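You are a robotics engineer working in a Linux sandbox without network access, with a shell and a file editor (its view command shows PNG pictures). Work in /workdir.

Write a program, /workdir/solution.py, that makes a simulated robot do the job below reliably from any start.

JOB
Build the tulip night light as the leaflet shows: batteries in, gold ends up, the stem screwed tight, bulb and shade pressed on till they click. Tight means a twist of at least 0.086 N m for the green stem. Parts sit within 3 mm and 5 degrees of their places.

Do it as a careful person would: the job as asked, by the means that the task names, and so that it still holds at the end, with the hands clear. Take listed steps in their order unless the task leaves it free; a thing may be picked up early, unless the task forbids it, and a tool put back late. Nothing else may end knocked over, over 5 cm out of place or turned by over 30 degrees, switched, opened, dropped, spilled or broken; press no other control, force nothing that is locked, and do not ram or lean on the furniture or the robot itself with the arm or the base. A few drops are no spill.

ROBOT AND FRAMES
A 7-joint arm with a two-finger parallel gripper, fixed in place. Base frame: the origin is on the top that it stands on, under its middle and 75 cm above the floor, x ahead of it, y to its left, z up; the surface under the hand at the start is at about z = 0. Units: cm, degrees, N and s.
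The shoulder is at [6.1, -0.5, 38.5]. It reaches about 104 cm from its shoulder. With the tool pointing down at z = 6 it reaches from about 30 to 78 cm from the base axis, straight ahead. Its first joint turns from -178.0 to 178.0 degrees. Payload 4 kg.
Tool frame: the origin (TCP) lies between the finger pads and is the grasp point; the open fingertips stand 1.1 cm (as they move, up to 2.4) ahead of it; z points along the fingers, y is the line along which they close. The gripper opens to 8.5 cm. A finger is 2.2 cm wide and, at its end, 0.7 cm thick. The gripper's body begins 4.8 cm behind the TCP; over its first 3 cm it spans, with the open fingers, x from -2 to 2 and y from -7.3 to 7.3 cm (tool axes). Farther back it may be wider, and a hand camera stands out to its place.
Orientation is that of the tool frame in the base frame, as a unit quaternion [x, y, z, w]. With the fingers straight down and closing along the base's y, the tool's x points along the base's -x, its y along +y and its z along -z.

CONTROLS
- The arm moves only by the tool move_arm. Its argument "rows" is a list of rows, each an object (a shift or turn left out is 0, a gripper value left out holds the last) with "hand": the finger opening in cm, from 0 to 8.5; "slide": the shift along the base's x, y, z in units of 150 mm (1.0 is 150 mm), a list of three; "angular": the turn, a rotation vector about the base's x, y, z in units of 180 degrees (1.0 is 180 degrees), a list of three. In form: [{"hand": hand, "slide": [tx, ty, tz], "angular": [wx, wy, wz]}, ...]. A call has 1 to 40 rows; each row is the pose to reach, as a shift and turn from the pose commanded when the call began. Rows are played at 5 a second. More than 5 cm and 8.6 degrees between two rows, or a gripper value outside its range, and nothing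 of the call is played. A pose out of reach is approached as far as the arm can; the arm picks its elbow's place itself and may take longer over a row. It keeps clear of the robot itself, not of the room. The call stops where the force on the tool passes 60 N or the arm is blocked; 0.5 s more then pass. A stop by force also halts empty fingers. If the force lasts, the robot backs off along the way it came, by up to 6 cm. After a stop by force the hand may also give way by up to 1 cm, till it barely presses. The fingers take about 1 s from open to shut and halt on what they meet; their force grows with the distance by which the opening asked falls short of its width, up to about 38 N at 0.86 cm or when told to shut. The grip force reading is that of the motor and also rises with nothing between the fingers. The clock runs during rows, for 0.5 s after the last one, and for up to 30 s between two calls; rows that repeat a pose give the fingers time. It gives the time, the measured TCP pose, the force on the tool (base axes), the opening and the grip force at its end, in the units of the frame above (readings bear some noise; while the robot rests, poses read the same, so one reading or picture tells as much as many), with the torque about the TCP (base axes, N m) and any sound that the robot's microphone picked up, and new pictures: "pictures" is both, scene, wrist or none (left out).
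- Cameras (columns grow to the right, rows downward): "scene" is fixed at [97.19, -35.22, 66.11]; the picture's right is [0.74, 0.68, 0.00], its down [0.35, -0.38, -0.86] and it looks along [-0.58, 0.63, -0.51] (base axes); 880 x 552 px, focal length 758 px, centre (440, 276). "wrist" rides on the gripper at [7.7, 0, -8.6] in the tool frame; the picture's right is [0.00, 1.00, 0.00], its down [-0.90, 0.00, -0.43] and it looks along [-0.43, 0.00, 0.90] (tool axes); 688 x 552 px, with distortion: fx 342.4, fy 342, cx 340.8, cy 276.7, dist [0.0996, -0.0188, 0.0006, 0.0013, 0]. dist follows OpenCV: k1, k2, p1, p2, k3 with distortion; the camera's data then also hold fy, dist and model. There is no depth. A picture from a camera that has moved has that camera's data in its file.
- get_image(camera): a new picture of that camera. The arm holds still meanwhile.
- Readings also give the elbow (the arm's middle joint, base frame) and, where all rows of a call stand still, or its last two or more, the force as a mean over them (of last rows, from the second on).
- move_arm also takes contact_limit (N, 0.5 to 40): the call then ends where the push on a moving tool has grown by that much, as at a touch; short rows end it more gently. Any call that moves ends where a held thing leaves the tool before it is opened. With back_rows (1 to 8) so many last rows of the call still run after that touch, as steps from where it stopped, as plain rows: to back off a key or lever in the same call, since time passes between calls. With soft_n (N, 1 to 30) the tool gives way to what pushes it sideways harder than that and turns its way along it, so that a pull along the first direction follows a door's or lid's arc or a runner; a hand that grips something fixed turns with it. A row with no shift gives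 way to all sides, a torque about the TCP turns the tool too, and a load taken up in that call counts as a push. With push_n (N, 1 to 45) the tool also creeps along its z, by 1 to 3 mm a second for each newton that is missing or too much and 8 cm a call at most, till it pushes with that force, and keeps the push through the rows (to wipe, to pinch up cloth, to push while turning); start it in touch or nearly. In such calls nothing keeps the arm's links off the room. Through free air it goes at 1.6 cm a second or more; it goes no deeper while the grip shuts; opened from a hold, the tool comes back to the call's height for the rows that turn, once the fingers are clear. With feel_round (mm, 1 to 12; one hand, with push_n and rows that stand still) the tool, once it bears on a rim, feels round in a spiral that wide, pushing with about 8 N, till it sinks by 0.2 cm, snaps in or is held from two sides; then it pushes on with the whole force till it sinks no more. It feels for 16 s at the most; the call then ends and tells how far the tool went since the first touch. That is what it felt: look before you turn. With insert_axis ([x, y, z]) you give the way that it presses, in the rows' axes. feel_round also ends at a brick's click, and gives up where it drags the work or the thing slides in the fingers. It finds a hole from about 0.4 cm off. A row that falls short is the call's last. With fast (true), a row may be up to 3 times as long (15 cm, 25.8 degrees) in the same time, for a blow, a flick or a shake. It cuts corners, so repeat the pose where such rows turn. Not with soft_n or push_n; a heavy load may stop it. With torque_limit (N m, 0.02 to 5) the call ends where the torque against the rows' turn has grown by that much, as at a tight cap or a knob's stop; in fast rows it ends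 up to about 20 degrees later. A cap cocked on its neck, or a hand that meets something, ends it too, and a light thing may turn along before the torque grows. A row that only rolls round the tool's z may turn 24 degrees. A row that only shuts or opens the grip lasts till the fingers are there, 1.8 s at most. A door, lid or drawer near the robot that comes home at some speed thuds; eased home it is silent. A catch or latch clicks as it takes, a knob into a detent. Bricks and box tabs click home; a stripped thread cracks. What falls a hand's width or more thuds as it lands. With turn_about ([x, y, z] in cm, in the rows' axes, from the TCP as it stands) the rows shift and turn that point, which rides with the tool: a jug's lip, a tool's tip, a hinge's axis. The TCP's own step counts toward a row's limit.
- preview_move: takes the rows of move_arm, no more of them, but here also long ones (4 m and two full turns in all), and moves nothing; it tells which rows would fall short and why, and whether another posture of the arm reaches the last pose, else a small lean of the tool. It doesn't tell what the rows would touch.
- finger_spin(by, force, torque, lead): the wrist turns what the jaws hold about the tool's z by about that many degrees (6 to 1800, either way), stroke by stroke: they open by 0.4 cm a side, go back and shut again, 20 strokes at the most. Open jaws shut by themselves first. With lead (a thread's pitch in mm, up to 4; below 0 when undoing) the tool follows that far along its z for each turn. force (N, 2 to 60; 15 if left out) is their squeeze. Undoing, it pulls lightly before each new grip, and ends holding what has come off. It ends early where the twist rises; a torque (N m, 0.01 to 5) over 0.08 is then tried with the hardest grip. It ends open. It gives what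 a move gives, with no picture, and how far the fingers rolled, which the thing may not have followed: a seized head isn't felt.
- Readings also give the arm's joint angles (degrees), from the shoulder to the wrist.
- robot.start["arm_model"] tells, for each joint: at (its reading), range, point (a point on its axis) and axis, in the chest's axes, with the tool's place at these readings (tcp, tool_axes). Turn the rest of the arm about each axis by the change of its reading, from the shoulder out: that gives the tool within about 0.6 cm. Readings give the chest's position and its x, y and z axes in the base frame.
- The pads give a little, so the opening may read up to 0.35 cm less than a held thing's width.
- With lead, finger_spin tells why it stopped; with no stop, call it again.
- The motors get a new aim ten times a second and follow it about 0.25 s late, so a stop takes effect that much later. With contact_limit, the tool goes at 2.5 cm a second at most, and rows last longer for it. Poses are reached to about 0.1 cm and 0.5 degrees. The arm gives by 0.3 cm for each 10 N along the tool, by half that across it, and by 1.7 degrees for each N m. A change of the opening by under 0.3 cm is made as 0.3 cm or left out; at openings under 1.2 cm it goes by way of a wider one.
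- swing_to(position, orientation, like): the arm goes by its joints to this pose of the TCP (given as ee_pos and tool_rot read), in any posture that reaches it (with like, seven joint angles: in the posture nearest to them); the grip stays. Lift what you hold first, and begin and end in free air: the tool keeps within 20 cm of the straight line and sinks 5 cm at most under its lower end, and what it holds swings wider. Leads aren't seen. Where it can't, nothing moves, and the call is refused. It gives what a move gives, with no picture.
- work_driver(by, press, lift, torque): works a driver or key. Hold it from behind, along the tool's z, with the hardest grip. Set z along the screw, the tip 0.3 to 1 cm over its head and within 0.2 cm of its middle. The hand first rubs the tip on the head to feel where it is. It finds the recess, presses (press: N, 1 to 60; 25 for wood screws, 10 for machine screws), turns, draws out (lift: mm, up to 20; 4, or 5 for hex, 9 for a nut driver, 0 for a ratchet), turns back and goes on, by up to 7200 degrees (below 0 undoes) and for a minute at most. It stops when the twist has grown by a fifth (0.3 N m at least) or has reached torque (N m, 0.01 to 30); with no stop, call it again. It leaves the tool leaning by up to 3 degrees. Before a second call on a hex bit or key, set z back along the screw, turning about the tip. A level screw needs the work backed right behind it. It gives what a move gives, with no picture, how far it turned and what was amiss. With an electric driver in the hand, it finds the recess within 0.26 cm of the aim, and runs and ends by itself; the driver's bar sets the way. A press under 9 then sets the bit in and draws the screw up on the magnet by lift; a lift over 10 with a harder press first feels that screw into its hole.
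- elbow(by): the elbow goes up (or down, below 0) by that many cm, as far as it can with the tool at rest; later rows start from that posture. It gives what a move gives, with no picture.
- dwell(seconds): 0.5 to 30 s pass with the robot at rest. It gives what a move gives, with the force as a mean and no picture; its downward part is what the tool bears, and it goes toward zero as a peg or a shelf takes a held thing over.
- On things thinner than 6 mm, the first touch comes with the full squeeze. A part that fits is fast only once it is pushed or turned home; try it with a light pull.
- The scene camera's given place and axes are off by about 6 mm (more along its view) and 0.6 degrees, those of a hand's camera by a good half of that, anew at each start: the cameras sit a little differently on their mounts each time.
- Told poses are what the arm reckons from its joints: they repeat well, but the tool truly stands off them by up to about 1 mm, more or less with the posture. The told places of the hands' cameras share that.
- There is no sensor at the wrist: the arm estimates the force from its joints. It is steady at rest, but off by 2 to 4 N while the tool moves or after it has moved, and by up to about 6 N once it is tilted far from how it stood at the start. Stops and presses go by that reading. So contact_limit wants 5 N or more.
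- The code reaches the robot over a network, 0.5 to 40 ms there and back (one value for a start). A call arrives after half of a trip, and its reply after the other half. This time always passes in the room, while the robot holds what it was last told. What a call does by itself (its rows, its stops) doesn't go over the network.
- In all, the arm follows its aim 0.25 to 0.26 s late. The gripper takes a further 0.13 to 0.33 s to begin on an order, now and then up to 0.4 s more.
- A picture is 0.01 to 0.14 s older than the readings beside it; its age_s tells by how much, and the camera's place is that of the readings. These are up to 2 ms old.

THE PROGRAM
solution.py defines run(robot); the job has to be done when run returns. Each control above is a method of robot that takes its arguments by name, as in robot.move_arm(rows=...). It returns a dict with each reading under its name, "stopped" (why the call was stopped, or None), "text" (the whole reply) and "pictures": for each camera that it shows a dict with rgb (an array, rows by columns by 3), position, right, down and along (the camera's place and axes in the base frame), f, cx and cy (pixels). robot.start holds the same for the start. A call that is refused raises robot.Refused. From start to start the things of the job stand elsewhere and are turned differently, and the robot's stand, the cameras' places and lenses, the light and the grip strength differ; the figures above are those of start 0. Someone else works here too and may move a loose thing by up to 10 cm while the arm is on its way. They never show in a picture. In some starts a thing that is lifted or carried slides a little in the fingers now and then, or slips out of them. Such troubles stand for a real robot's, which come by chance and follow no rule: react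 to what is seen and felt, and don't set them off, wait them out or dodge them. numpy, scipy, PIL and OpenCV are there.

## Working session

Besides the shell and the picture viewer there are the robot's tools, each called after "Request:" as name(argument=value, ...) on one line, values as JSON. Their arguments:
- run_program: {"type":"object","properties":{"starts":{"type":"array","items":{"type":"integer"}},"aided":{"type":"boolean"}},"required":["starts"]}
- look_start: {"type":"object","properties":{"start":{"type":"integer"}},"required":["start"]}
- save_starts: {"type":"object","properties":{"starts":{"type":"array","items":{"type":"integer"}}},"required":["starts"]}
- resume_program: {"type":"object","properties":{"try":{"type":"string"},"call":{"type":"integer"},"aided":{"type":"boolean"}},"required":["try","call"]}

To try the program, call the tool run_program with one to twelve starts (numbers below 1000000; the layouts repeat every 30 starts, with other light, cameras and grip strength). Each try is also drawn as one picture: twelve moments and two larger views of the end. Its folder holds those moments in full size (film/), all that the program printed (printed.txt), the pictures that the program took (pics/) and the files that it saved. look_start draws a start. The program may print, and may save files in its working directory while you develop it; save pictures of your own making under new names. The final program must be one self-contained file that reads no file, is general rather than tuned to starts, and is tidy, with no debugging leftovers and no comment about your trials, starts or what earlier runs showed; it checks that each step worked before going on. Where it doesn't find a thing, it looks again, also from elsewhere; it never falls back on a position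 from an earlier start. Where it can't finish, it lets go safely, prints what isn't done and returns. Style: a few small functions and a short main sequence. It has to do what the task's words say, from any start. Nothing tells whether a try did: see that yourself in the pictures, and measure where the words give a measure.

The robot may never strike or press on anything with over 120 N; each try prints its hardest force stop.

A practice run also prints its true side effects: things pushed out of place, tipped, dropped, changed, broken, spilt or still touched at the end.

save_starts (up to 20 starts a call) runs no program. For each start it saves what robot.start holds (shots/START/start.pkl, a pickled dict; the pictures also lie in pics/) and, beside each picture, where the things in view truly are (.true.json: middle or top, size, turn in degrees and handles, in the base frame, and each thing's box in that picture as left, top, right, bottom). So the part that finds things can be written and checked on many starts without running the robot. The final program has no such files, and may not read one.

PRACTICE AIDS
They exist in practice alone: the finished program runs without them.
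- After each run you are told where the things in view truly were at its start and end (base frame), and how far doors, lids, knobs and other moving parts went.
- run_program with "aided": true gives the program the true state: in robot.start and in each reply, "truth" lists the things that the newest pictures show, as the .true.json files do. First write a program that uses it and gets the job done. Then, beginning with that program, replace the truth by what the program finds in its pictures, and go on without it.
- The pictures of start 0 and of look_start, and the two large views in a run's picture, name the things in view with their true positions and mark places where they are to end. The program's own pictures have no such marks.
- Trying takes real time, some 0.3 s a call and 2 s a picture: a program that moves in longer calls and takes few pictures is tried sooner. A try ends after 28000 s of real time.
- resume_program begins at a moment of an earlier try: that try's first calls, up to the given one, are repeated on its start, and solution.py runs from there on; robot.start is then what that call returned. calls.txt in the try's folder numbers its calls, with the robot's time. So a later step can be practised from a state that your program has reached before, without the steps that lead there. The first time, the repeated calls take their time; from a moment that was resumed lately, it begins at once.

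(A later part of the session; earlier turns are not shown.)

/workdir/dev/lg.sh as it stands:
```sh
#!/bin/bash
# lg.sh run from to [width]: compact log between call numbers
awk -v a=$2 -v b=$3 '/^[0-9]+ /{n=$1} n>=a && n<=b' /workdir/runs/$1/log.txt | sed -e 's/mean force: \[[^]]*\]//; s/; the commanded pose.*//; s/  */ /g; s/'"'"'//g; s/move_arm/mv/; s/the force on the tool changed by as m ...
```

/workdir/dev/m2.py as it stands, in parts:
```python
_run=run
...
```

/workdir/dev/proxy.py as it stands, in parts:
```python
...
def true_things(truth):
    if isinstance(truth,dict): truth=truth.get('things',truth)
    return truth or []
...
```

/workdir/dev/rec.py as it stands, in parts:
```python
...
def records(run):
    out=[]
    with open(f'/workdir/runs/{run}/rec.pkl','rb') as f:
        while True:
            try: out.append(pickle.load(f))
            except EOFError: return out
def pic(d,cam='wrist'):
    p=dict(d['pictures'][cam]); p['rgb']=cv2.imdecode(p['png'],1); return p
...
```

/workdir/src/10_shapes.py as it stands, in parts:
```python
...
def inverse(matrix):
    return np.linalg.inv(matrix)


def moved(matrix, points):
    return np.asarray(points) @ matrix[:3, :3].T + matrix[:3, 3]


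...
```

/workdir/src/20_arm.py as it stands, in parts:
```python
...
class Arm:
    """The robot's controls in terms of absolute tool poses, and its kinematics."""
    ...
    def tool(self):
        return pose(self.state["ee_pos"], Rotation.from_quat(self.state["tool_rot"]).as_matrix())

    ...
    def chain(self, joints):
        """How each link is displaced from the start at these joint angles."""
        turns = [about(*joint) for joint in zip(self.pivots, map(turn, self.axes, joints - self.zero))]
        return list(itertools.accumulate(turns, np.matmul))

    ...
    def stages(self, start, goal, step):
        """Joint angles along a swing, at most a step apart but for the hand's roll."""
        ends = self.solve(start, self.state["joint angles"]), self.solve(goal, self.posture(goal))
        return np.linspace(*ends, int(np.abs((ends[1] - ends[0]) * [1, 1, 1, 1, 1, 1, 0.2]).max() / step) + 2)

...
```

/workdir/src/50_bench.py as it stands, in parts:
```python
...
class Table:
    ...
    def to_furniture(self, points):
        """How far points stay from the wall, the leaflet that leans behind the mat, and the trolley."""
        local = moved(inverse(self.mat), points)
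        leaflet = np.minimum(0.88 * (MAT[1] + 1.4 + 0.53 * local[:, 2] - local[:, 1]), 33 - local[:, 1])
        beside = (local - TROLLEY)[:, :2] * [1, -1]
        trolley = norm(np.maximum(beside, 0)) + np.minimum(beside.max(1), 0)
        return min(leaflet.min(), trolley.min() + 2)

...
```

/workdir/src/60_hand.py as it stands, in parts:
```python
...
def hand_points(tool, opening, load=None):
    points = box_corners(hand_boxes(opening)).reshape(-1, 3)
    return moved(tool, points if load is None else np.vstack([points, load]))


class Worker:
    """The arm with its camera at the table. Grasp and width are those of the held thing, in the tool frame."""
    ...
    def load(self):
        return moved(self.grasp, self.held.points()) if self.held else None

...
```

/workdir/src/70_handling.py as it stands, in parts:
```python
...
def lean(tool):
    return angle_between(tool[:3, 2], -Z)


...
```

```bash
cd /workdir; grep -n -B6 -A2 REFUSED runs/018_start8/log.txt | cut -c1-260 | head -40; echo; grep -n -B4 -A1 REFUSED runs/018_start104/log.txt | cut -c1-260 | head -30
```

```text
85-48 move_arm {'rows': 2} t116 [ 85.59 -46.7    3.44] F [-0.8, 0.4, -1.9] w5.72 q [-38, 94, 5, 21, -62, 30, -88] mean force: [-0.6, 0.36, -1.87]
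86-49 move_arm {'rows': 4} t118 [ 85.5  -46.63   7.43] F [0.2, -0.2, -0.9] w5.72 q [-38, 88, 4, 28, -62, 30, -87] 
87-50 picture
88-  >> check_grasp ('shade [ 86.71 -46.14   6.13] tilt 109.0 ERR [-0.19  0.46 -0.17] true tilt 108', 'ov 0.75', 'grasp [ 0.74 -1.5   0.45] axis [-0.25  0.83  0.5 ]') [0.4s]
89-  >> choose_landing  [1.3s]
90-51 move_arm {'rows': 9} t122 [ 85.53 -46.67  28.55] F [-0.9, -0.1, -1.5] w5.72 q [-36, 70, 12, 30, -54, 42, -105] 
91:51 swing_to REFUSED it found no way there; nothing moved
92-  !! set_down TROUBLE swing_to was refused: it found no way there; nothing moved
93-52 move_arm {'rows': 3} t123 [ 85.49 -46.67  31.45] F [-0.4, 0.4, -1.8] w5.72 q [-36, 69, 14, 28, -52, 45, -109] 
94-53 picture
95-  >> check_grasp ('shade [ 86.74 -46.18  30.15] tilt 109.0 ERR [-0.16  0.42 -0.15] true tilt 108', 'ov 0.72', 'grasp [ 0.7  -1.5   0.48] axis [-0.25  0.83  0.5 ]') [0.3s]
96-  >> choose_landing  [1.3s]
97:53 swing_to REFUSED it found no way there; nothing moved
98-  !! set_down TROUBLE swing_to was refused: it found no way there; nothing moved
99-  >> recover  [1.8s]
100-  >> choose_landing  [1.5s]
101:53 swing_to REFUSED it found no way there; nothing moved
102-  !! set_down TROUBLE swing_to was refused: it found no way there; nothing moved
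103-54 move_arm {'rows': 3} t128 [ 85.48 -46.66  34.5 ] F [-0.5, 1.4, -2.2] w5.72 q [-36, 68, 16, 23, -51, 49, -113] 
104-55 picture
105-  >> check_grasp ('shade [ 86.79 -46.17  33.19] tilt 109.0 ERR [-0.21  0.43 -0.11] true tilt 108', 'ov 0.69', 'grasp [ 0.69 -1.5   0.5 ] axis [-0.25  0.83  0.5 ]') [0.3s]
106-  >> choose_landing  [1.6s]
107:55 swing_to REFUSED it found no way there; nothing moved
108-  !! set_down TROUBLE swing_to was refused: it found no way there; nothing moved
109-  >> recover  [2.1s]
110-  >> choose_landing  [1.9s]
111:55 swing_to REFUSED it found no way there; nothing moved
112-  !! set_down TROUBLE swing_to was refused: it found no way there; nothing moved
113-56 move_arm {'rows': 3} t133 [ 85.49 -46.65  37.4 ] F [-1.4, -0.2, -2.9] w5.72 q [-36, 68, 17, 17, -49, 54, -118] 
114-57 picture
115-  >> check_grasp ('shade [ 86.78 -46.17  36.11] tilt 109.0 ERR [-0.22  0.43 -0.19] true tilt 108', 'ov 0.71', 'grasp [ 0.68 -1.5   0.51] axis [-0.25  0.83  0.5 ]') [0.3s]
116-  >> choose_landing  [1.5s]
117:57 swing_to REFUSED it found no way there; nothing moved
118-  !! set_down TROUBLE swing_to was refused: it found no way there; nothing moved
119-  >> recover  [2.0s]
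120-  >> choose_landing  [2.3s]
121:57 swing_to REFUSED it found no way there; nothing moved
122-  !! set_down TROUBLE swing_to was refused: it found no way there; nothing moved
123-58 move_arm {'rows': 3} t139 [ 84.88 -46.17  40.55] F [-0.2, -0.4, -1.3] w5.72 q [-36, 66, 18, 16, -48, 56, -120] 
124-59 picture

95-55 picture
96-  >> check_grasp ('shade [ 90.63 -28.41   6.08] tilt 90.1 ERR [-0.07 -0.01 -0.12] true tilt 90', 'ov 0.97', 'grasp [ 1.39 -0.05  2.69] axis [-0.77 -0.01 -0.64]') [0.4s]
97-  >> choose_landing  [1.0s]
98-56 move_arm {'rows': 6} t130 [ 90.54 -28.09  21.05] F [2.1, -0.7, -2.4] w4.51 q [-21, 70, 9, 37, -37, 38, 66] 
99:56 swing_to REFUSED it found no way there; nothing moved
100-  !! set_down TROUBLE swing_to was refused: it found no way there; nothing moved
101-57 move_arm {'rows': 3} t132 [ 90.52 -28.18  23.99] F [1.1, 0.6, -4.1] w4.51 q [-21, 68, 10, 36, -36, 41, 64] 
102-58 picture
103-  >> check_grasp ('shade [ 90.67 -28.45  22.79] tilt 90.1 ERR [-0.13 -0.05 -0.11] true tilt 90', 'ov 0.97', 'grasp [ 1.4  -0.05  2.69] axis [-0.77 -0.01 -0.64]') [0.3s]
104-  >> choose_landing  [0.8s]
105:58 swing_to REFUSED it found no way there; nothing moved
106-  !! set_down TROUBLE swing_to was refused: it found no way there; nothing moved
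107-  >> recover  [1.1s]
108-  >> choose_landing  [1.0s]
109:58 swing_to REFUSED it found no way there; nothing moved
110-  !! set_down TROUBLE swing_to was refused: it found no way there; nothing moved
111-59 move_arm {'rows': 3} t135 [ 90.5  -28.14  26.99] F [1.4, -0.8, -0.7] w4.51 q [-21, 66, 11, 34, -35, 44, 62] 
112-60 picture
113-  >> check_grasp ('shade [ 90.69 -28.41  25.81] tilt 90.3 ERR [-0.11 -0.01 -0.09] true tilt 90', 'ov 0.97', 'grasp [ 1.39 -0.06  2.7 ] axis [-0.77 -0.01 -0.64]') [0.3s]
114-  >> choose_landing  [0.9s]
115:60 swing_to REFUSED it found no way there; nothing moved
116-  !! set_down TROUBLE swing_to was refused: it found no way there; nothing moved
117-  >> recover  [1.3s]
118-  >> choose_landing  [1.1s]
119:60 swing_to REFUSED it found no way there; nothing moved
120-  !! set_down TROUBLE swing_to was refused: it found no way there; nothing moved
121-61 move_arm {'rows': 3} t139 [ 90.52 -28.13  29.99] F [0.9, -1.2, -2.0] w4.51 q [-21, 65, 12, 31, -34, 48, 59] 
122-62 picture
123-  >> check_grasp ('shade [ 90.67 -28.39  28.78] tilt 90.3 ERR [-0.13  0.01 -0.12] true tilt 90', 'ov 0.97', 'grasp [ 1.39 -0.05  2.69] axis [-0.77 -0.01 -0.64]') [0.3s]
124-  >> choose_landing  [0.9s]
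```

```bash
cd /workdir; N=8 python3 dev/t_trolley.py 018_start3 018_start18; python3 - <<'E'
exec(open('/workdir/dev/rec.py').read())
for run in ('018_start3','018_start18'):
    last=None
    for n,name,k,d in records(run):
        for x in true_things(d.get('truth')):
            if x['name']=='cream trolley':
                c=(x['centre'],x['yaw'])
                if c!=last: print(run,n,name,c); last=c
E
```

```text
018_start3
   (6.6, 'hand', 0, 67, 208, 'sw', [37, 34, -6, 81])
   (6.6, 'hand', 10, 67, 206, 'sw', [57, 6, -10, 115])
   (7.3, 'upper', 0, 65, 145, 'mo', [63, 38, 6, 100])
   (7.3, 'upper', 0, 71, 149, 'mo', [66, 33, 10, 97])
   (7.3, 'upper', 0, 71, 150, 'mo', [59, 30, 7, 86])
   (7.3, 'upper', 7, 70, 148, 'mo', [66, 33, 10, 97])
   (7.3, 'upper', 10, 65, 144, 'fi', [66, 38, 10, 100])
   (7.5, 'upper', 0, 65, 147, 'mo', [65, 38, 9, 100])
018_start18
   (0.4, 'fore', 0, 72, 5, 'sw', [35, 42, -2, 54])
   (0.4, 'fore', 10, 72, 3, 'sw', [42, 36, -12, 63])
   (1.1, 'fore', 9, 68, 2, 'sw', [44, 45, 26, 60])
   (1.4, 'upper', 10, 61, 1, 'mo', [44, 52, 62, 57])
   (1.6, 'upper', 0, 42, 220, 'fi', [30, 60, 33, 59])
   (1.6, 'upper', 10, 42, 219, 'mo', [43, 82, 95, 60])
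   (2.3, 'upper', 0, 57, 57, 'sw', [18, 62, -2, 54])
   (2.3, 'upper', 10, 57, 55, 'mo', [41, 57, 1, 55])
018_start3 3 swing_to ([-7.5, 43.8, 38.2], 0.0)
018_start3 150 move_arm ([-9.7, 45.6, 38.2], -7.0)
018_start18 2 swing_to ([12.5, 43.8, 38.2], 0.0)
018_start18 3 swing_to ([12.3, 43.9, 38.2], -1.0)
```

```bash
cd /workdir; dev/lg.sh 018_start3 128 153 220 | grep -v '>>'; echo; dev/lg.sh 018_start18 0 6 220| grep -v '>>'; grep -n -B3 -A3 "way: None" runs/018_start18/log.txt | cut -c1-220; python3 - <<'E'
exec(open('/workdir/dev/rec.py').read())
for run in ('018_start3',):
    print([n for n,name,k,d in records(run) for x in true_things(d.get('truth')) if x['name']=='cream trolley'])
E
```

```text
128 mv {rows: 3} t224 [30.07 40.63 19.39] F [-2.0, -1.8, 0.7] w1.21 q [42, 40, -27, 98, 22, 48, -80] 
129 picture
130 mv {rows: 3} t225 [29.95 40.65 18.51] F [-1.9, -1.2, 0.9] w1.21 q [43, 40, -26, 98, 22, 47, -82] 
131 mv {rows: 3, cl: 6} t226 [29.93 40.62 18.06] F [-1.7, -2.7, 0.0] w1.21 q [43, 40, -25, 99, 23, 45, -82] 
132 mv {rows: 6, cl: 6} t228 [29.92 40.64 17.68] F [-2.2, -1.9, -0.7] w1.21 q [43, 41, -25, 99, 23, 45, -83] stopped in row 4: CONTACT
133 mv {rows: 4, push_n: 9, feel_round: 4} t245 [29.95 40.68 17.1 ] F [-3.1, 1.8, 6.3] w1.21 q [44, 41, -23, 99, 22, 44, -81] | the tool went since the first touch: [-0.01, 0.05, -0.01]
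134 mv {rows: 2} t247 [29.95 40.69 17.1 ] F [-2.5, -0.3, -1.4] w2.22 q [44, 41, -23, 99, 22, 44, -81] 
135 mv {rows: 2} t248 [30. 40.37 16.66] F [-1.9, 0.1, -1.4] w2.22 q [44, 41, -23, 99, 22, 44, -82] 
136 finger_spin {by: 360, force: 15, torque: 0.12, lead: 4} t280 [29.91 40.73 16.6 ] F [-2.5, -2.1, -0.2] w1.83 q [63, 39, 6, 100, -6, 42, -57] | the forearm leant on something, up to 5 N | fingers rolled: 360.0 | stroke
137 mv {rows: 2} t281 [29.99 40.65 17.12] F [-1.9, -2.0, -1.2] w1.83 q [64, 39, 6, 99, -5, 42, -57] 
138 finger_spin {by: 360, force: 15, torque: 0.12, lead: 4} t314 [29.97 40.73 17.07] F [-1.1, -1.9, 0.5] w1.83 q [64, 38, 6, 100, -6, 42, -57] | fingers rolled: 360.0 | strokes: 4
139 mv {rows: 2} t314 [29.97 40.73 17.07] F [-1.2, -2.0, 0.5] w1.83 q [64, 38, 6, 100, -6, 42, -57] 
140 finger_spin {by: 360, force: 15, torque: 0.12, lead: 4} t347 [29.97 40.68 17.02] F [-2.0, -0.8, 2.3] w1.83 q [64, 38, 7, 100, -6, 42, -57] | fingers rolled: 360.0 | strokes: 4
141 mv {rows: 2} t348 [29.98 40.68 17.02] F [-2.1, -0.9, 1.9] w1.83 q [64, 38, 7, 100, -6, 42, -57] 
142 finger_spin {by: 360, force: 15, torque: 0.12, lead: 4} t380 [29.99 40.69 17.09] F [-1.9, -2.0, -0.7] w1.83 q [63, 38, 6, 100, -6, 42, -57] | fingers rolled: 360.0 | strokes: 4
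143 mv {rows: 2} t381 [29.95 40.61 17.07] F [-3.2, -2.3, 0.0] w1.83 q [63, 38, 6, 100, -6, 42, -57] 
144 finger_spin {by: 360, force: 15, torque: 0.12, lead: 4} t393 [29.93 40.7 17.1 ] F [-1.8, -3.6, -0.1] w1.83 q [66, 38, 10, 100, -9, 42, -68] | fingers rolled: 2.0 | strokes: 2 | stopped: the twist at the wrist rose to
145 mv {rows: 3} t394 [29.94 40.66 17.07] F [-2.4, -3.6, -1.0] w1.83 q [63, 38, 6, 100, -5, 42, -57] 
146 finger_spin {by: 360, force: 15, torque: 0.12, lead: 4} t406 [29.96 40.56 17.04] F [-1.2, -1.0, 1.2] w1.83 q [65, 38, 9, 100, -8, 42, -66] | fingers rolled: 2.0 | strokes: 2 | stopped: the twist at the wrist rose to 
147 mv {rows: 2} t407 [29.96 40.56 17.04] F [-1.1, -1.2, 1.1] w3.43 q [65, 38, 9, 100, -8, 42, -66] 
148 mv {rows: 4} t408 [29.92 40.5 23.08] F [-0.5, -1.9, -0.1] w3.43 q [66, 33, 10, 97, -7, 51, -67] 
149 mv {rows: 2} t411 [29.93 40.5 23.05] F [-0.3, -1.8, -0.3] w8.50 q [66, 33, 10, 97, -7, 51, -67] 
150 mv {rows: 4} t412 [34.41 40.61 30.14] F [-2.0, -1.9, 1.1] w8.50 q [59, 30, 7, 86, -4, 64, -52] 
151 picture
152 swing_to {} t417 [30.18 44.9 30.12] F [-2.6, -3.4, 0.5] w8.50 q [60, 32, -2, 82, 1, 66, 26] 
153 picture

1 mv {rows: 11} t3 [62.47 20.49 32.95] F [-0.6, 0.7, 0.6] w8.53 q [44, 52, 62, 57, -44, 91, -175] 
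2 swing_to {} t10 [52.63 30.52 31.18] F [-0.8, 2.2, 0.3] w8.53 q [44, 45, 26, 60, -19, 86, -52] 
3 swing_to {} t17 [42.64 41.91 36.63] F [-0.7, -0.1, -0.7] w8.53 q [42, 36, -12, 63, 7, 81, 71] 
4 picture
5 swing_to {} t19 [64.07 38.98 36.79] F [-2.0, 1.1, -0.4] w8.53 q [35, 42, -2, 54, 6, 64, 47] 
6 picture
[3, 4, 11, 12, 67, 68, 90, 91, 104, 105, 114, 115, 126, 127, 150, 151, 152, 153, 167, 168, 176, 177, 178, 190, 191, 202, 203, 204, 205, 206, 207, 220, 221, 222, 223, 224, 232, 233, 234, 235]
```

```bash
cd /workdir; cat > dev/replayer.py <<'E'
exec(open('/workdir/dev/rec.py').read())
class Stop(BaseException): pass
class Replayer:
    class Refused(Exception): pass
    def __init__(s,run):
        s.R=records(run); s.i=0; s.start=s.full(s.R[0][3])
    def full(s,d):
        r=dict(d); r['pictures']={c:pic(d,c) for c in d['pictures']}; return r
    def __getattr__(s,name):
        def f(**k):
            n,nm,kk,d=s.R[s.i+1]
            if nm!=name:
                s.__dict__['miss']=(s.i,name,k); raise Stop()
            s.i+=1; return s.full(d)
        return f
E
cat > dev/t_ref.py <<'E'
exec(open('/workdir/dev/replayer.py').read())
G={}
_sw=Arm.swing
def sw(a,goal):
    G['arm']=a; G['goal']=goal; G['aim']=a.aim; return _sw(a,goal)
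Arm.swing=sw
for r in sys.argv[1:]:
    R=Replayer(r)
    try: _run(R)
    except Stop: pass
    i,name,k=R.miss; a=G['arm']
    print(r,i,name,{x:np.round(y,3).tolist() for x,y in k.items()})
    print('q now',a.state['joint angles'],'goal',G['goal'][:3,3],Rotation.from_matrix(G['goal'][:3,:3]).as_quat().round(4).tolist())
    print(a.stages(G['aim'],G['goal'],45))
    q0=np.array(a.state['joint angles']); q1=np.array(k['like'])
    for q in np.linspace(q0,q1,7):
        T=a.chain(q)[-1]@a.home; print(T[:3,3],'lean %.0f'%lean(T))
E
python3 dev/t_ref.py 018_start8 018_start104
```

```text
Traceback (most recent call last):
  File "/workdir/dev/t_ref.py", line 9, in <module>
    try: _run(R)
         ^^^^
NameError: name '_run' is not defined. Did you mean: 'run'?
```

```bash
cd /workdir; grep -n "_run" dev/proxy.py dev/m2.py; sed -i 's/try: _run(R)/try: run(R)/' dev/t_ref.py; sed -i 's/for r in sys.argv/np.set_printoptions(precision=1,suppress=True)\nfor r in sys.argv/' dev/t_ref.py; python3 dev/t_ref.py 018_start8 018_start104
```

```text
dev/m2.py:1:_run=run
dev/m2.py:27:    try: _run(R)
018_start8 51 swing_to {'position': [66.123, -20.252, 16.838], 'like': [-21.53, 59.886, 2.706, 52.814, -10.757, 71.696, -30.24], 'orientation': [0.876, -0.476, -0.041, -0.065]}
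q now [-35.6, 69.8, 12.4, 30.3, -53.6, 42.4, -105.0] goal [ 43.1 -17.   28.5] [0.8104, 0.3896, -0.434, 0.0552]
[[ -35.6   69.9   12.4   30.1  -53.3   42.4 -105.2]
 [ -21.5   59.9    2.7   52.8  -10.8   71.7  -30.2]
 [  -7.5   49.9   -7.    75.5   31.8  101.    44.8]]
[ 85.5 -46.7  28.5] lean 52
[ 84.1 -41.2  25.4] lean 44
[ 81.9 -36.   22.6] lean 36
[ 78.8 -31.2  20.2] lean 28
[ 75.  -26.8  18.4] lean 20
[ 70.8 -23.2  17.3] lean 13
[ 66.1 -20.3  16.8] lean 9
018_start104 56 swing_to {'position': [54.762, -31.895, 21.0], 'like': [-56.305, 58.553, 0.0, 70.054, -48.972, 76.91, -49.73], 'orientation': [-0.39, 0.818, 0.179, 0.384]}
q now [-21.2, 69.7, 9.1, 37.3, -37.4, 38.0, 65.7] goal [ 54.8 -31.9  21. ] [-0.3898, 0.8176, 0.1789, 0.3841]
[[-21.1  69.4   9.1  38.  -37.8  37.3  66. ]
 [-56.3  58.6   0.   70.1 -49.   76.9 -49.7]]
[ 90.5 -28.2  20.9] lean 42
[ 83.9 -31.6  18.4] lean 36
[ 77.3 -33.5  16.9] lean 33
[ 71.  -34.3  16.4] lean 34
[ 65.  -34.   16.9] lean 37
[ 59.6 -33.2  18.5] lean 43
[ 54.8 -31.9  21. ] lean 50
```

```bash
cd /workdir; cat > solution.py <<'E'
import numpy as np
def run(robot):
    s=robot.start
    def sw(tag,**k):
        try:
            r=robot.swing_to(**k); print(tag,'ok',r['ee_pos'],r['joint angles'],r['stopped'],r['gripper_width']); return r
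        except robot.Refused as e: print(tag,'REFUSED',e)
    p=np.array(s['ee_pos']); print(p,s['joint angles'],s['gripper_width'])
    sw('tiny',position=list(p+[-1,0,0]),orientation=s['tool_rot'],like=s['joint angles'])
    sw('tiny nolike',position=list(p+[-2,0,0]),orientation=s['tool_rot'])
    sw('stage',position=[66.123, -20.252, 16.838],like=[-21.53, 59.886, 2.706, 52.814, -10.757, 71.696, -30.24],orientation=[0.876, -0.476, -0.041, -0.065])
    sw('stage high',position=[66.123, -20.252, 26.838],like=[-21.53, 59.886, 2.706, 52.814, -10.757, 71.696, -30.24],orientation=[0.876, -0.476, -0.041, -0.065])
    sw('stage nolike',position=[66.123, -20.252, 16.838],orientation=[0.876, -0.476, -0.041, -0.065])
    sw('same rot',position=[66.123, -20.252, 26.838],orientation=s['tool_rot'])
E
head -3 runs/018_start8/calls.txt; sed -n 50,54p runs/018_start8/calls.txt | cut -c1-150
```

```text
1 3.6 s move_arm
2 10.6 s swing_to
3 17.6 s swing_to
50 117.6 s get_image
51 121.9 s move_arm
52 123.0 s move_arm
53 123.0 s get_image
54 127.8 s move_arm
```

Request:
resume_program(try="018_start8", call=51)

```text
start 8: the program ran to its end; ended at 140 s after 6 calls; force stops 0; side effects: tulip bloom is still touched; picture: runs/019_start8/film.png
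truly, at the start (base frame, cm): cream lamp pot middle [60.3, -21.6, 5.5], turned 160.0 degrees; blue battery middle [49.9, -24.8, 3.1], turned -143.0 degrees; blue battery middle [52.4, -32.4, 3.1], turned -178.0 degrees; brown battery cover middle [53.4, -2.0, 2.3], turned 145.0 degrees; green leaf ring middle [66.3, -11.9, 3.8], turned 129.0 degrees; green stem middle [65.0, -45.9, 5.6], turned 85.0 degrees; white bulb middle [60.3, -35.9, 2.1], turned 127.0 degrees; purple tulip shade middle [86.9, -46.3, 2.3], turned 162.0 degrees; cream trolley middle [32.7, 29.2, 38.2], turned -45.0 degrees; trolley castor middle [26.4, 9.9, 2.8], turned to 0.0 degrees (shut 0.0, open 360.0); trolley wheel middle [26.1, 9.6, 1.5], turned to 0.0 degrees (shut 0.0, open 360.0); battery stand middle [47.0, -10.9, 1.5], turned -45.0 degrees; toy panda middle [64.0, 26.5, 5.0], turned -45.0 degrees; yellow toy chick middle [58.1, 29.9, 2.5], turned -35.0 degrees; trolley castor middle [51.4, 34.9, 2.8], turned to 0.0 degrees (shut 0.0, open 360.0)
truly, at the end (base frame, cm): cream lamp pot middle [60.3, -21.6, 5.4], turned 160.0 degrees; blue battery middle [49.9, -24.8, 3.1], turned -143.0 degrees; blue battery middle [52.4, -32.4, 3.1], turned -178.0 degrees; brown battery cover middle [53.4, -2.0, 2.3], turned 145.0 degrees; green leaf ring middle [66.3, -11.9, 3.8], turned 129.0 degrees; green stem middle [68.9, -31.7, 5.6], turned 85.0 degrees; white bulb middle [60.3, -35.9, 2.1], turned 127.0 degrees; purple tulip shade middle [67.6, -20.3, 25.7], turned 160.0 degrees; brown work mat middle [61.9, -20.1, 0.3], turned -45.0 degrees; night light leaflet middle [83.1, -1.8, 13.3], turned -45.0 degrees; battery stand middle [47.0, -10.9, 1.5], turned -45.0 degrees; top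 white drawer unit drawer middle [59.3, -42.5, -11.1], slid to 0.0 (shut 0.0, open 47.5)
truly, parts that move: trolley castor turns from 0 (shut) to 360 (open) degrees: 0 at the start, 0 to 0 on the way, 0 at the end; trolley wheel turns from 0 (shut) to 360 (open) degrees: 0 at the start, 0 to 0 on the way, 0 at the end; trolley castor turns from 0 (shut) to 360 (open) degrees: 0 at the start, 0 to 0 on the way, 0 at the end; top white drawer unit drawer slides from 0 (shut) to 475 (open) mm: 0 at the start, 0 to 0 on the way, 0 at the end
[ 85.54 -46.65  28.57] [-35.6, 69.8, 12.4, 30.3, -53.6, 42.4, -105.0] 5.72
tiny ok [84.55, -46.72, 28.61] [-36.8, 67.9, 8.0, 34.3, -50.9, 40.2, -103.0] None 5.72
tiny nolike ok [83.54, -46.71, 28.6] [-37.5, 66.1, 6.6, 38.3, -51.8, 38.8, -100.0] None 5.72
stage ok [66.12, -20.27, 16.81] [-20.8, 59.9, 4.6, 52.7, -12.2, 71.9, -29.6] None 5.72
stage high ok [66.09, -20.3, 26.89] [-22.5, 54.9, 0.0, 44.6, -7.8, 84.5, -33.5] None 5.72
stage nolike ok [66.06, -20.26, 16.74] [-20.9, 59.7, 4.6, 53.5, -12.6, 71.3, -29.2] None 5.72
same rot ok [66.16, -20.29, 26.85] [-53.2, 42.4, -40.4, 113.7, -17.3, -19.5, -116.2] None 5.72
```

```bash
cd /workdir; cat > solution.py <<'E'
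import numpy as np
from scipy.spatial.transform import Rotation
def run(robot):
    s=robot.start
    def sw(tag,**k):
        try:
            r=robot.swing_to(**k); print(tag,'ok',r['ee_pos'],r['joint angles'],r['stopped'],r['gripper_width']); return r
        except robot.Refused as e: print(tag,'REFUSED',e)
    p=np.array(s['ee_pos']); print(p,s['joint angles'],s['gripper_width'])
    like=[-21.53, 59.886, 2.706, 52.814, -10.757, 71.696, -30.24]; o=[0.876, -0.476, -0.041, -0.065]
    for z in (16.838,17.5,18.5,20,22,25,28):
        if sw('stage %.1f'%z,position=[66.123, -20.252, z],like=like,orientation=o): break
        if sw('stage nolike %.1f'%z,position=[66.123, -20.252, z],orientation=o): break
E
```

```text
(no output)
```

Request:
resume_program(try="018_start8", call=51)

```text
start 8: the program ran to its end; ended at 128 s after 2 calls; force stops 0; side effects: tulip bloom is still touched; picture: runs/020_start8/film.png
truly, at the start (base frame, cm): cream lamp pot middle [60.3, -21.6, 5.5], turned 160.0 degrees; blue battery middle [49.9, -24.8, 3.1], turned -143.0 degrees; blue battery middle [52.4, -32.4, 3.1], turned -178.0 degrees; brown battery cover middle [53.4, -2.0, 2.3], turned 145.0 degrees; green leaf ring middle [66.3, -11.9, 3.8], turned 129.0 degrees; green stem middle [65.0, -45.9, 5.6], turned 85.0 degrees; white bulb middle [60.3, -35.9, 2.1], turned 127.0 degrees; purple tulip shade middle [86.9, -46.3, 2.3], turned 162.0 degrees; cream trolley middle [32.7, 29.2, 38.2], turned -45.0 degrees; trolley castor middle [26.4, 9.9, 2.8], turned to 0.0 degrees (shut 0.0, open 360.0); trolley wheel middle [26.1, 9.6, 1.5], turned to 0.0 degrees (shut 0.0, open 360.0); battery stand middle [47.0, -10.9, 1.5], turned -45.0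 degrees; toy panda middle [64.0, 26.5, 5.0], turned -45.0 degrees; yellow toy chick middle [58.1, 29.9, 2.5], turned -35.0 degrees; trolley castor middle [51.4, 34.9, 2.8], turned to 0.0 degrees (shut 0.0, open 360.0)
truly, at the end (base frame, cm): cream lamp pot middle [60.3, -21.6, 5.4], turned 160.0 degrees; blue battery middle [49.9, -24.8, 3.1], turned -143.0 degrees; blue battery middle [52.4, -32.4, 3.1], turned -178.0 degrees; brown battery cover middle [53.4, -2.0, 2.3], turned 145.0 degrees; green leaf ring middle [66.3, -11.9, 3.8], turned 129.0 degrees; green stem middle [68.9, -31.7, 5.6], turned 85.0 degrees; white bulb middle [60.3, -35.9, 2.1], turned 127.0 degrees; purple tulip shade middle [65.9, -20.1, 15.0], turned -88.0 degrees; brown work mat middle [61.9, -20.1, 0.3], turned -45.0 degrees; night light leaflet middle [83.1, -1.8, 13.3], turned -45.0 degrees; battery stand middle [47.0, -10.9, 1.5], turned -45.0 degrees; top white drawer unit drawer middle [59.3, -42.5, -11.1], slid to 0.0 (shut 0.0, open 47.5)
truly, parts that move: trolley castor turns from 0 (shut) to 360 (open) degrees: 0 at the start, 0 to 0 on the way, 0 at the end; trolley wheel turns from 0 (shut) to 360 (open) degrees: 0 at the start, 0 to 0 on the way, 0 at the end; trolley castor turns from 0 (shut) to 360 (open) degrees: 0 at the start, 0 to 0 on the way, 0 at the end; top white drawer unit drawer slides from 0 (shut) to 475 (open) mm: 0 at the start, 0 to 0 on the way, 0 at the end
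[ 85.54 -46.65  28.57] [-35.6, 69.8, 12.4, 30.3, -53.6, 42.4, -105.0] 5.72
stage 16.8 REFUSED it found no way there; nothing moved
stage nolike 16.8 ok [66.14, -20.27, 16.87] [-28.1, 61.0, -15.0, 52.3, 5.4, 71.3, -38.8] None 5.72
```

```bash
cd /workdir; cat > solution.py <<'E'
import numpy as np
from scipy.spatial.transform import Rotation as R
def run(robot):
    r=robot.start
    def show(tag,r): print(tag,np.round(r['joint angles']).astype(int).tolist(),r['elbow'],r['ee_pos'],r['stopped'],[l for l in r['text'].splitlines() if 'leant' in l])
    def roll(a):
        n=int(abs(a)/22.5+.99)
        return robot.move_arm(rows=[dict(angular=[0,0,-a/180*(i+1)/n]) for i in range(n)]+[dict(angular=[0,0,-a/180])])
    show('start',r); p=r['ee_pos']; o=R.from_quat(r['tool_rot']); q=list(r['joint angles'])
    for d in (170,):
        r=robot.swing_to(position=p,orientation=list((R.from_euler('z',d,degrees=True)*o).as_quat()),like=q[:6]+[q[6]+d]); show('swing %d'%d,r)
        for i in range(2):
            r=roll(90); show(' cw',r); r=roll(-90); show(' back',r)
        r=robot.finger_spin(by=360,force=15,torque=0.12,lead=4); show(' spin',r)
        r=roll(90); show(' cw',r); r=roll(-90); show(' back',r)
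        r=robot.finger_spin(by=360,force=15,torque=0.12,lead=4); show(' spin',r)
        r=robot.finger_spin(by=45,force=15,torque=0.12,lead=4); show(' spin45',r)
E
```

```text
(no output)
```

Request:
resume_program(try="018_start3", call=135)

```text
start 3: the program ran to its end; ended at 329 s after 10 calls; force stops 0; side effects: trolley was pushed out of place; lint roller was pushed out of place; picture: runs/021_start3/film.png
truly, at the start (base frame, cm): cream lamp pot middle [29.9, 40.6, 5.5], turned 76.0 degrees; blue battery middle [41.4, 32.5, 3.1], turned -55.0 degrees; blue battery middle [41.4, 35.7, 3.1], turned 92.0 degrees; brown battery cover middle [36.6, 16.1, 2.3], turned 138.0 degrees; green leaf ring middle [69.2, 30.2, 3.8], turned -170.0 degrees; green stem middle [51.9, 28.6, 5.6], turned 95.0 degrees; white bulb middle [56.8, 19.4, 2.1], turned -14.0 degrees; purple tulip shade middle [46.9, 0.5, 2.3], turned 114.0 degrees; battery stand middle [31.0, 25.5, 1.5], turned 0.0 degrees; brown work mat middle [48.0, 29.5, 0.3], turned 0.0 degrees
truly, at the end (base frame, cm): cream lamp pot middle [29.9, 40.7, 5.5], turned 79.0 degrees; brown battery cover middle [30.0, 40.7, 7.5], turned -139.0 degrees; green leaf ring middle [69.2, 30.2, 3.8], turned -170.0 degrees; green stem middle [29.9, 40.7, 14.4], turned 3.0 degrees; white bulb middle [56.8, 19.4, 2.1], turned -15.0 degrees; purple tulip shade middle [68.4, 16.9, 3.3], turned -176.0 degrees; battery stand middle [31.0, 25.5, 1.5], turned 0.0 degrees; night light leaflet middle [43.7, 58.2, 13.3], turned 0.0 degrees; brown work mat middle [48.0, 29.5, 0.3], turned 0.0 degrees; toy panda middle [16.5, 64.0, 5.0], turned 0.0 degrees; green toy stand middle [16.5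, 63.4, 0.9], turned 3.0 degrees; yellow toy chick middle [10.0, 62.2, 2.5], turned 10.0 degrees; trolley castor middle [0.2, 62.0, 2.8], turned to 46.1 degrees (shut 0.0, open 360.0); trolley wheel middle [0.4, 61.6, 1.5], turned to -30.1 degrees (shut 0.0, open 360.0); purple toy tulip middle [5.2, 67.2, 2.0], turned 9.0 degrees; trolley castor middle [-8.6, 27.9, 2.8], turned to 71.8 degrees (shut 0.0, open 360.0)
truly, parts that move: trolley castor turns from 0 (shut) to 360 (open) degrees: 0 at the start, 0 to 46.1 on the way, 46.1 at the end; trolley castor turns from 0 (shut) to 360 (open) degrees: 0 at the start, 0 to 0 on the way, 0 at the end; trolley castor turns from 0 (shut) to 360 (open) degrees: 0 at the start, 0 to 0 on the way, 0 at the end; trolley wheel turns from 0 (shut) to 360 (open) degrees: 0 at the start, -30.1 to 0 on the way, -30.1 at the end; trolley wheel turns from 0 (shut) to 360 (open) degrees: 0 at the start, 0 to 0 on the way, 0 at the end; trolley wheel turns from 0 (shut) to 360 (open) degrees: 0 at the start, 0 to 0 on the way, 0 at the end; trolley castor turns from 0 (shut) to 360 (open) degrees: 24.2 at the start, 24.2 to 24.2 on the way, 24.2 at the end; trolley castor turns from 0 (shut) to 360 (open) degrees: 11.1 at the start, 11.1 to 11.1 on the way, 11.1 at the end
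start [44, 41, -23, 99, 22, 44, -82] [26.2, 18.9, 70.19] [30.01, 40.4, 16.67] None []
swing 170 [45, 41, -23, 100, 22, 44, 88] [26.09, 19.0, 70.3] [30.0, 40.41, 16.67] None []
 cw [85, 44, 42, 101, -38, 50, 50] [9.1, 29.48, 68.29] [30.01, 40.45, 16.71] None ['the forearm leant on something, up to 7 N']
 back [44, 41, -23, 100, 22, 44, 89] [25.99, 18.92, 70.29] [30.02, 40.4, 16.7] None []
 cw [85, 44, 42, 101, -38, 50, 50] [9.1, 29.49, 68.3] [29.97, 40.43, 16.65] None []
 back [45, 41, -22, 100, 22, 43, 88] [25.89, 19.0, 70.29] [30.03, 40.4, 16.64] None []
 spin [71, 40, 18, 100, -17, 43, -58] [15.19, 25.51, 70.72] [30.0, 40.72, 16.59] None []
 cw [97, 55, 65, 101, -56, 63, -116] [2.9, 34.7, 62.21] [30.0, 40.73, 16.54] None ['the forearm leant on something, up to 7 N']
 back [61, 39, 2, 100, -1, 41, -72] [19.5, 22.8, 71.11] [30.07, 40.67, 16.55] None []
 spin [66, 39, 10, 100, -9, 42, -66] [17.39, 24.2, 71.0] [29.96, 40.74, 16.46] None []
 spin45 [74, 40, 22, 100, -20, 44, -101] [14.2, 26.2, 70.41] [29.96, 40.74, 16.44] None []
```

```bash
cd /workdir; cat > solution.py <<'E'
import numpy as np
from scipy.spatial.transform import Rotation as R
def run(robot):
    r=robot.start
    def yaw(r):
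        x=R.from_quat(r['tool_rot']).as_matrix()[:,0]; return round(np.degrees(np.arctan2(x[1],x[0])))
    def show(tag,r): print(tag,'t%.0f'%r['time'],'yaw',yaw(r),np.round(r['joint angles']).astype(int).tolist(),r['elbow'],r['stopped'],[l for l in r['text'].splitlines() if 'leant' in l or 'strokes' in l])
    show('start',r); p=r['ee_pos']; o=R.from_quat(r['tool_rot']); q=list(r['joint angles'])
    def reset(d):
        r=robot.swing_to(position=p,orientation=list((R.from_euler('z',d,degrees=True)*o).as_quat()),like=q[:6]+[q[6]+d]); show('swing %d'%d,r)
    for d,bys in ((-60,(90,90,90)),(-60,(180,)),(-30,(90,)),(0,(90,90)),(80,(90,90,90))):
        reset(d)
        for by in bys:
            r=robot.finger_spin(by=by,force=15,torque=0.12,lead=4); show(' spin %d'%by,r)
E
```

```text
(no output)
```

Request:
resume_program(try="018_start3", call=135)

```text
start 3: the program ran to its end; ended at 350 s after 15 calls; force stops 0; side effects: tulip stem is still touched; picture: runs/022_start3/film.png
truly, at the start (base frame, cm): cream lamp pot middle [29.9, 40.6, 5.5], turned 76.0 degrees; blue battery middle [41.4, 32.5, 3.1], turned -55.0 degrees; blue battery middle [41.4, 35.7, 3.1], turned 92.0 degrees; brown battery cover middle [36.6, 16.1, 2.3], turned 138.0 degrees; green leaf ring middle [69.2, 30.2, 3.8], turned -170.0 degrees; green stem middle [51.9, 28.6, 5.6], turned 95.0 degrees; white bulb middle [56.8, 19.4, 2.1], turned -14.0 degrees; purple tulip shade middle [46.9, 0.5, 2.3], turned 114.0 degrees; battery stand middle [31.0, 25.5, 1.5], turned 0.0 degrees; brown work mat middle [48.0, 29.5, 0.3], turned 0.0 degrees
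truly, at the end (base frame, cm): cream lamp pot middle [29.5, 40.2, 5.9], turned 79.0 degrees; brown battery cover middle [29.3, 40.1, 7.9], turned -137.0 degrees; green leaf ring middle [69.2, 30.2, 3.8], turned -170.0 degrees; green stem middle [28.8, 39.5, 14.8], turned -121.0 degrees; white bulb middle [56.8, 19.4, 2.1], turned -15.0 degrees; purple tulip shade middle [68.4, 16.9, 3.3], turned -176.0 degrees; battery stand middle [31.0, 25.5, 1.5], turned 0.0 degrees; night light leaflet middle [43.7, 58.2, 13.3], turned 0.0 degrees; brown work mat middle [48.0, 29.5, 0.3], turned 0.0 degrees; green toy stand middle [16.5, 63.4, 0.9], turned 3.0 degrees; yellow toy chick middle [10.0, 62.2, 2.5], turned 10.0 degrees; trolley castor middle [-2.9, 26.8, 2.8], turned to 33.0 degrees (shut 0.0, open 360.0); trolley wheel middle [-2.7, 26.4, 1.5], turned to -6.8 degrees (shut 0.0, open 360.0); purple toy tulip middle [5.2, 67.2, 2.0], turned 9.0 degrees; cream trolley middle [-9.9, 46.0, 38.2], turned -8.0 degrees
truly, parts that move: trolley castor turns from 0 (shut) to 360 (open) degrees: 0 at the start, 0 to 33 on the way, 33 at the end; trolley wheel turns from 0 (shut) to 360 (open) degrees: 0 at the start, -6.8 to 0 on the way, -6.8 at the end
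start t248 yaw -3 [44, 41, -23, 99, 22, 44, -82] [26.2, 18.9, 70.19] None []
swing -60 t251 yaw -64 [46, 41, -21, 100, 20, 43, -140] [25.49, 19.1, 70.5] None []
 spin 90 t260 yaw -154 [89, 46, 48, 102, -44, 52, -175] [7.1, 30.79, 67.1] None ['the forearm leant on something, up to 4 N', 'strokes: 2']
 spin 90 t281 yaw -123 [85, 44, 40, 101, -37, 49, -151] [9.41, 29.2, 68.59] None ['strokes: 2']
 spin 90 t295 yaw -154 [90, 47, 48, 101, -43, 52, -176] [7.0, 30.9, 66.98] None ['strokes: 2']
swing -60 t299 yaw -64 [45, 41, -22, 100, 21, 43, -141] [25.9, 18.98, 70.29] None []
 spin 180 t319 yaw -64 [74, 40, 23, 101, -22, 43, -104] [14.11, 26.09, 70.5] None ['strokes: 3']
swing -30 t322 yaw -33 [44, 41, -23, 99, 21, 44, -111] [26.2, 18.91, 70.19] None []
 spin 90 t330 yaw -124 [70, 39, 16, 101, -15, 42, -170] [15.8, 24.72, 71.09] None ['strokes: 2']
swing 0 t335 yaw -4 [45, 41, -21, 100, 20, 43, -80] [25.7, 19.1, 70.4] None []
 spin 90 t337 yaw -4 [45, 41, -21, 99, 20, 43, -80] [25.88, 19.1, 70.29] the jaws are shut, and hold nothing ['strokes: 0']
 spin 90 t339 yaw -4 [45, 41, -21, 99, 20, 43, -80] [26.01, 19.11, 70.2] the jaws are shut, and hold nothing ['strokes: 0']
swing 80 t344 yaw 77 [45, 41, -22, 99, 21, 44, -1] [26.0, 19.0, 70.21] None []
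 spin 90 t346 yaw 77 [45, 42, -22, 99, 21, 44, -1] [26.11, 19.1, 70.21] the jaws are shut, and hold nothing ['strokes: 0']
 spin 90 t348 yaw 77 [45, 42, -22, 99, 21, 44, -1] [26.2, 19.09, 70.1] the jaws are shut, and hold nothing ['strokes: 0']
 spin 90 t350 yaw 77 [45, 42, -22, 98, 21, 44, -1] [26.29, 19.09, 70.0] the jaws are shut, and hold nothing ['strokes: 0']
```

```bash
cd /workdir; cat dev/t_plan.py; cat > dev/t_start.py <<'E'
exec(open('/workdir/dev/rec.py').read())
np.set_printoptions(precision=0,suppress=True)
for s in range(30):
    st=pickle.load(open(f'/workdir/shots/{s}/start.pkl','rb'))
    w=Worker(type('R',(),dict(start=st))(),[]); a=w.arm; M=inverse(w.table.mat)
    hp=hand_points(a.tool,8.5)
    print(s,'tool',moved(M,a.tool[:3,3]),'sh',moved(M,a.shoulder)[:2],'q',np.array(st['joint angles']),'elbow',moved(M,st['elbow']),'hand gap %.0f'%w.table.to_furniture(hp))
E
python3 dev/t_start.py
```

```text
exec(open('/workdir/dev/rec.py').read())
def setup(s):
    st=pickle.load(open(f'/workdir/shots/{s}/start.pkl','rb'))
    class R: start=st
    tr={}
    for c in ('scene','wrist'):
        for x in true_things(json.load(open(f'/workdir/shots/{s}/pics/000_{c}.true.json'))): tr[(x['name'],round(x['centre'][0]),round(x['centre'][1]))]=x
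    things=[true_thing(x) for x in tr.values() if x['name'].split()[-1] in HOLDS or x['name']=='battery stand']
    w=Worker(R,things)
    m=[x for x in tr.values() if x['name'].endswith('mat')]
    if m:
        m=m[0]; M=shift(*m['centre'][:2],0)@turn(Z,m['yaw'])
        if moved(inverse(M),[6,0,0])[1]>0: M=M@turn(Z,180)
        w.table.mat=M; w.arm.shunned=moved(M,TROLLEY)
    arm=w.arm; arm.state=dict(arm.state)
    def call(control,**k):
        arm.state['ee_pos']=arm.aim[:3,3]; arm.state['tool_rot']=Rotation.from_matrix(arm.aim[:3,:3]).as_quat()
        arm.state['joint angles']=arm.solve(arm.aim,k.get('like',arm.state['joint angles'])); w.worst.append((round(w.table.to_furniture(hand_points(arm.aim,arm.width)),1),round(w.table.to_furniture(arm.links(arm.aim)),1))); arm.state['stopped']=None
        for r in k.get('rows',[]):
            if 'hand' in r: arm.state['gripper_width']=r['hand']
        return True
    arm.call=call; w.worst=[]
    return w
def settle(w,t):
    if tilt(t.pose)<RIGHTING.get(t.kind,0)+2: t.pose=about(t.pose[:3,3],tipping(t.pose,0))@t.pose
    t.pose=shift(0,0,-w.table.height(t.body()))@t.pose
def handle(w,t,out,force=False):
    for n in range(6):
        if is_handy(w,t) and not force: return True
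        force=False
        t0=time.process_time()
        w.go(w.viewpoint(t.middle(),26,33,[],t),8.5)
        g=choose_grip(w,t); t1=time.process_time()
        w.go(g.tool@BACK,g.opening); w.arm.line(g.tool); w.arm.grip(g.width)
        w.held,w.grasp,w.width=t,inverse(g.tool)@t.pose,g.width
        w.arm.line(shift(0,0,4)@g.tool); t.pose=w.arm.aim@w.grasp
        t2=time.process_time(); l=choose_landing(w); t3=time.process_time()
        w.go(shift(0,0,3)@l); w.arm.line(l); fall=w.table.height(moved(l,w.load()))
        a=tilt(t.pose); w.let_go(); b=tilt(t.pose); settle(w,t)
        out.append('%s %.0f>%.0f w%.1f lean %.0f>%.0f fall %.1f [%.1f %.1f]'%(t.kind,a,b,g.width,lean(g.tool),lean(l),fall,t1-t0,t3-t2))
    return False
def build(w,out):
    lamp=[t for t in w.table.things if t.kind=='pot'][0]
    for step in STEPS:
        c=[t for t in w.table.things if t.kind==step.kind]
        if not c: out.append('no '+step.kind); continue
        t=c[0]
        for _ in range(3):
            g=choose_grip(w,t)
            if g.mounts: break
            out.append('NOT MOUNTABLE'); handle(w,t,out,True)
        w.go(g.tool@BACK,g.opening); w.arm.line(g.tool); w.arm.grip(g.width)
        w.held,w.grasp,w.width=t,inverse(g.tool)@t.pose,g.width
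        w.arm.line(shift(0,0,5)@g.tool)
        w.arm.berth=BERTH+9*(step.fasten is screw); spin=choose_spin(w,lamp,step)
        w.go(w.arm.raised(on_lamp(w,lamp,step,step.entry+5.5,spin)@shift(-4,0,0),0)); w.go(on_lamp(w,lamp,step,step.entry+1.5,spin))
        low=on_lamp(w,lamp,step,step.seat,spin); w.arm.line(low)
        f=w.table.to_furniture(w.arm.links(low)),w.table.to_furniture(hand_points(low,g.width))
        if f[0]<8 or f[1]<3 or w.arm.strain(low)>2: out.append('%s furn %.1f %.1f strain %.1f'%(step.kind,*f,w.arm.strain(low)))
        w.let_go(); join(w.table,lamp,t,step)
if __name__=='__main__' and sys.argv[0].endswith('t_plan.py'):
  for s in map(int,sys.argv[1:]):
    w=setup(s); out=[]
    try:
        for t in sorted([t for t in w.table.things if t.kind!='stand'],key=lambda t:['pot','battery','cover','stem','ring','bulb','shade'].index(t.kind)):
            if not handle(w,t,out): out.append('FAILED')
        build(w,out)
    except Trouble as e: out.append('TROUBLE %s'%e)
    except IndexError: out.append('nopot')
    print(s,np.min(w.worst or [0],0),' | '.join(out),flush=True)
0 tool [  4. -40.  31.] sh [-43. -27.] q [  16.   35.   51.   88.  -28.   71. -141.] elbow [-19. -22.  73.] hand gap 50
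1 tool [  0. -42.  28.] sh [-43. -24.] q [ -65.   28.    5.   94.   -3.   57. -110.] elbow [-24. -32.  75.] hand gap 51
2 tool [ -2. -12.  32.] sh [-43. -28.] q [ -8.  30. -44.  93.  22.  66. 139.] elbow [-23. -31.  75.] hand gap 32
3 tool [ -3. -24.  36.] sh [-42. -27.] q [-36.  24. -57.  97.  21.  70. 154.] elbow [-30. -38.  77.] hand gap 35
4 tool [-26.  27.  35.] sh [-47. -17.] q [  0.  33. -42.  80.  22.  75. 136.] elbow [-29.  -4.  74.] hand gap -1
5 tool [ 3.  8. 32.] sh [-38. -21.] q [  19.   36.   48.   83.  -28.   73. -148.] elbow [-26.   1.  72.] hand gap 18
6 tool [-6.  1. 32.] sh [-48. -23.] q [  14.   34.   50.   87.  -27.   71. -140.] elbow [-35.  -2.  73.] hand gap 25
7 tool [ -4. -37.  26.] sh [-53. -22.] q [ -59.   35.    4.   85.   -2.   60. -117.] elbow [-30. -28.  73.] hand gap 43
8 tool [-33.   8.  37.] sh [-53. -24.] q [-36.  28. -72.  97.  27.  76. 139.] elbow [-34. -22.  76.] hand gap 1
9 tool [-16.  11.  37.] sh [-39. -23.] q [-22.  23. -47.  93.  18.  72. 152.] elbow [-24. -18.  77.] hand gap 15
10 tool [-10. -26.  30.] sh [-55. -23.] q [ -45.   25.    4.   96.   -2.   59. -130.] elbow [-37. -24.  77.] hand gap 32
11 tool [  6. -25.  30.] sh [-42. -30.] q [-28.  43. -60.  87.  38.  72. 142.] elbow [-18. -44.  70.] hand gap 43
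12 tool [-25.  13.  28.] sh [-44. -21.] q [-16.  28. -48. 106.  25.  57. 138.] elbow [-26. -13.  76.] hand gap 9
13 tool [-6. 11. 29.] sh [-40. -25.] q [-33.  47. -65.  86.  43.  75. 144.] elbow [-10. -20.  68.] hand gap 16
14 tool [  3. -17.  33.] sh [-45. -24.] q [ -27.   28.   16.   84.   -8.   69. -136.] elbow [-26. -18.  76.] hand gap 40
15 tool [ -4. -23.  29.] sh [-52. -30.] q [-22.  40. -53.  88.  34.  69. 143.] elbow [-27. -41.  71.] hand gap 34
16 tool [-24.  11.  29.] sh [-53. -26.] q [-30.  42. -63.  91.  39.  71. 140.] elbow [-26. -19.  70.] hand gap 10
17 tool [ -4. -19.  36.] sh [-53. -26.] q [ -23.   28.   24.   80.  -11.   75. -133.] elbow [-35. -19.  76.] hand gap 34
18 tool [ -7. -47.  28.] sh [-57. -30.] q [   6.   39.   42.   84.  -27.   68. -140.] elbow [-30. -28.  71.] hand gap 48
19 tool [ -4. -43.  28.] sh [-48. -24.] q [ -64.   30.    5.   92.   -3.   58. -110.] elbow [-29. -32.  75.] hand gap 48
20 tool [ 8. -3. 29.] sh [-31. -28.] q [ 17.  31. -24.  91.  14.  61. 135.] elbow [-11. -23.  75.] hand gap 27
21 tool [-18.   8.  27.] sh [-33. -29.] q [ 61.  22.  -7. 107.   3.  52. 110.] elbow [-26. -16.  78.] hand gap 15
22 tool [  0. -33.  35.] sh [-38. -25.] q [ -55.   14.    4.  101.   -1.   65. -121.] elbow [-28. -27.  79.] hand gap 44
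23 tool [-21.  18.  32.] sh [-36. -24.] q [ -3.  30. -41.  91.  21.  67. 138.] elbow [-21. -11.  75.] hand gap 8
24 tool [  2. -45.  36.] sh [-42. -29.] q [  10.   27.   47.   86.  -20.   75. -142.] elbow [-22. -26.  76.] hand gap 52
25 tool [-33.  25.  35.] sh [-37. -25.] q [ 27.  29. -16.  80.   8.  73. 136.] elbow [-31.  -5.  76.] hand gap 1
26 tool [ -8. -43.  32.] sh [-53. -26.] q [ -65.   27.    3.   87.   -2.   66. -112.] elbow [-35. -33.  76.] hand gap 45
27 tool [-8.  9. 30.] sh [-42. -25.] q [-34.  41. -56.  87.  35.  70. 153.] elbow [-16. -20.  71.] hand gap 17
28 tool [  9. -20.  31.] sh [-39. -29.] q [-22.  41. -58.  85.  35.  74. 140.] elbow [-14. -40.  71.] hand gap 43
29 tool [  9. -36.  33.] sh [-41. -24.] q [ -53.   31.   11.   80.   -6.   69. -115.] elbow [-19. -27.  75.] hand gap 54
```

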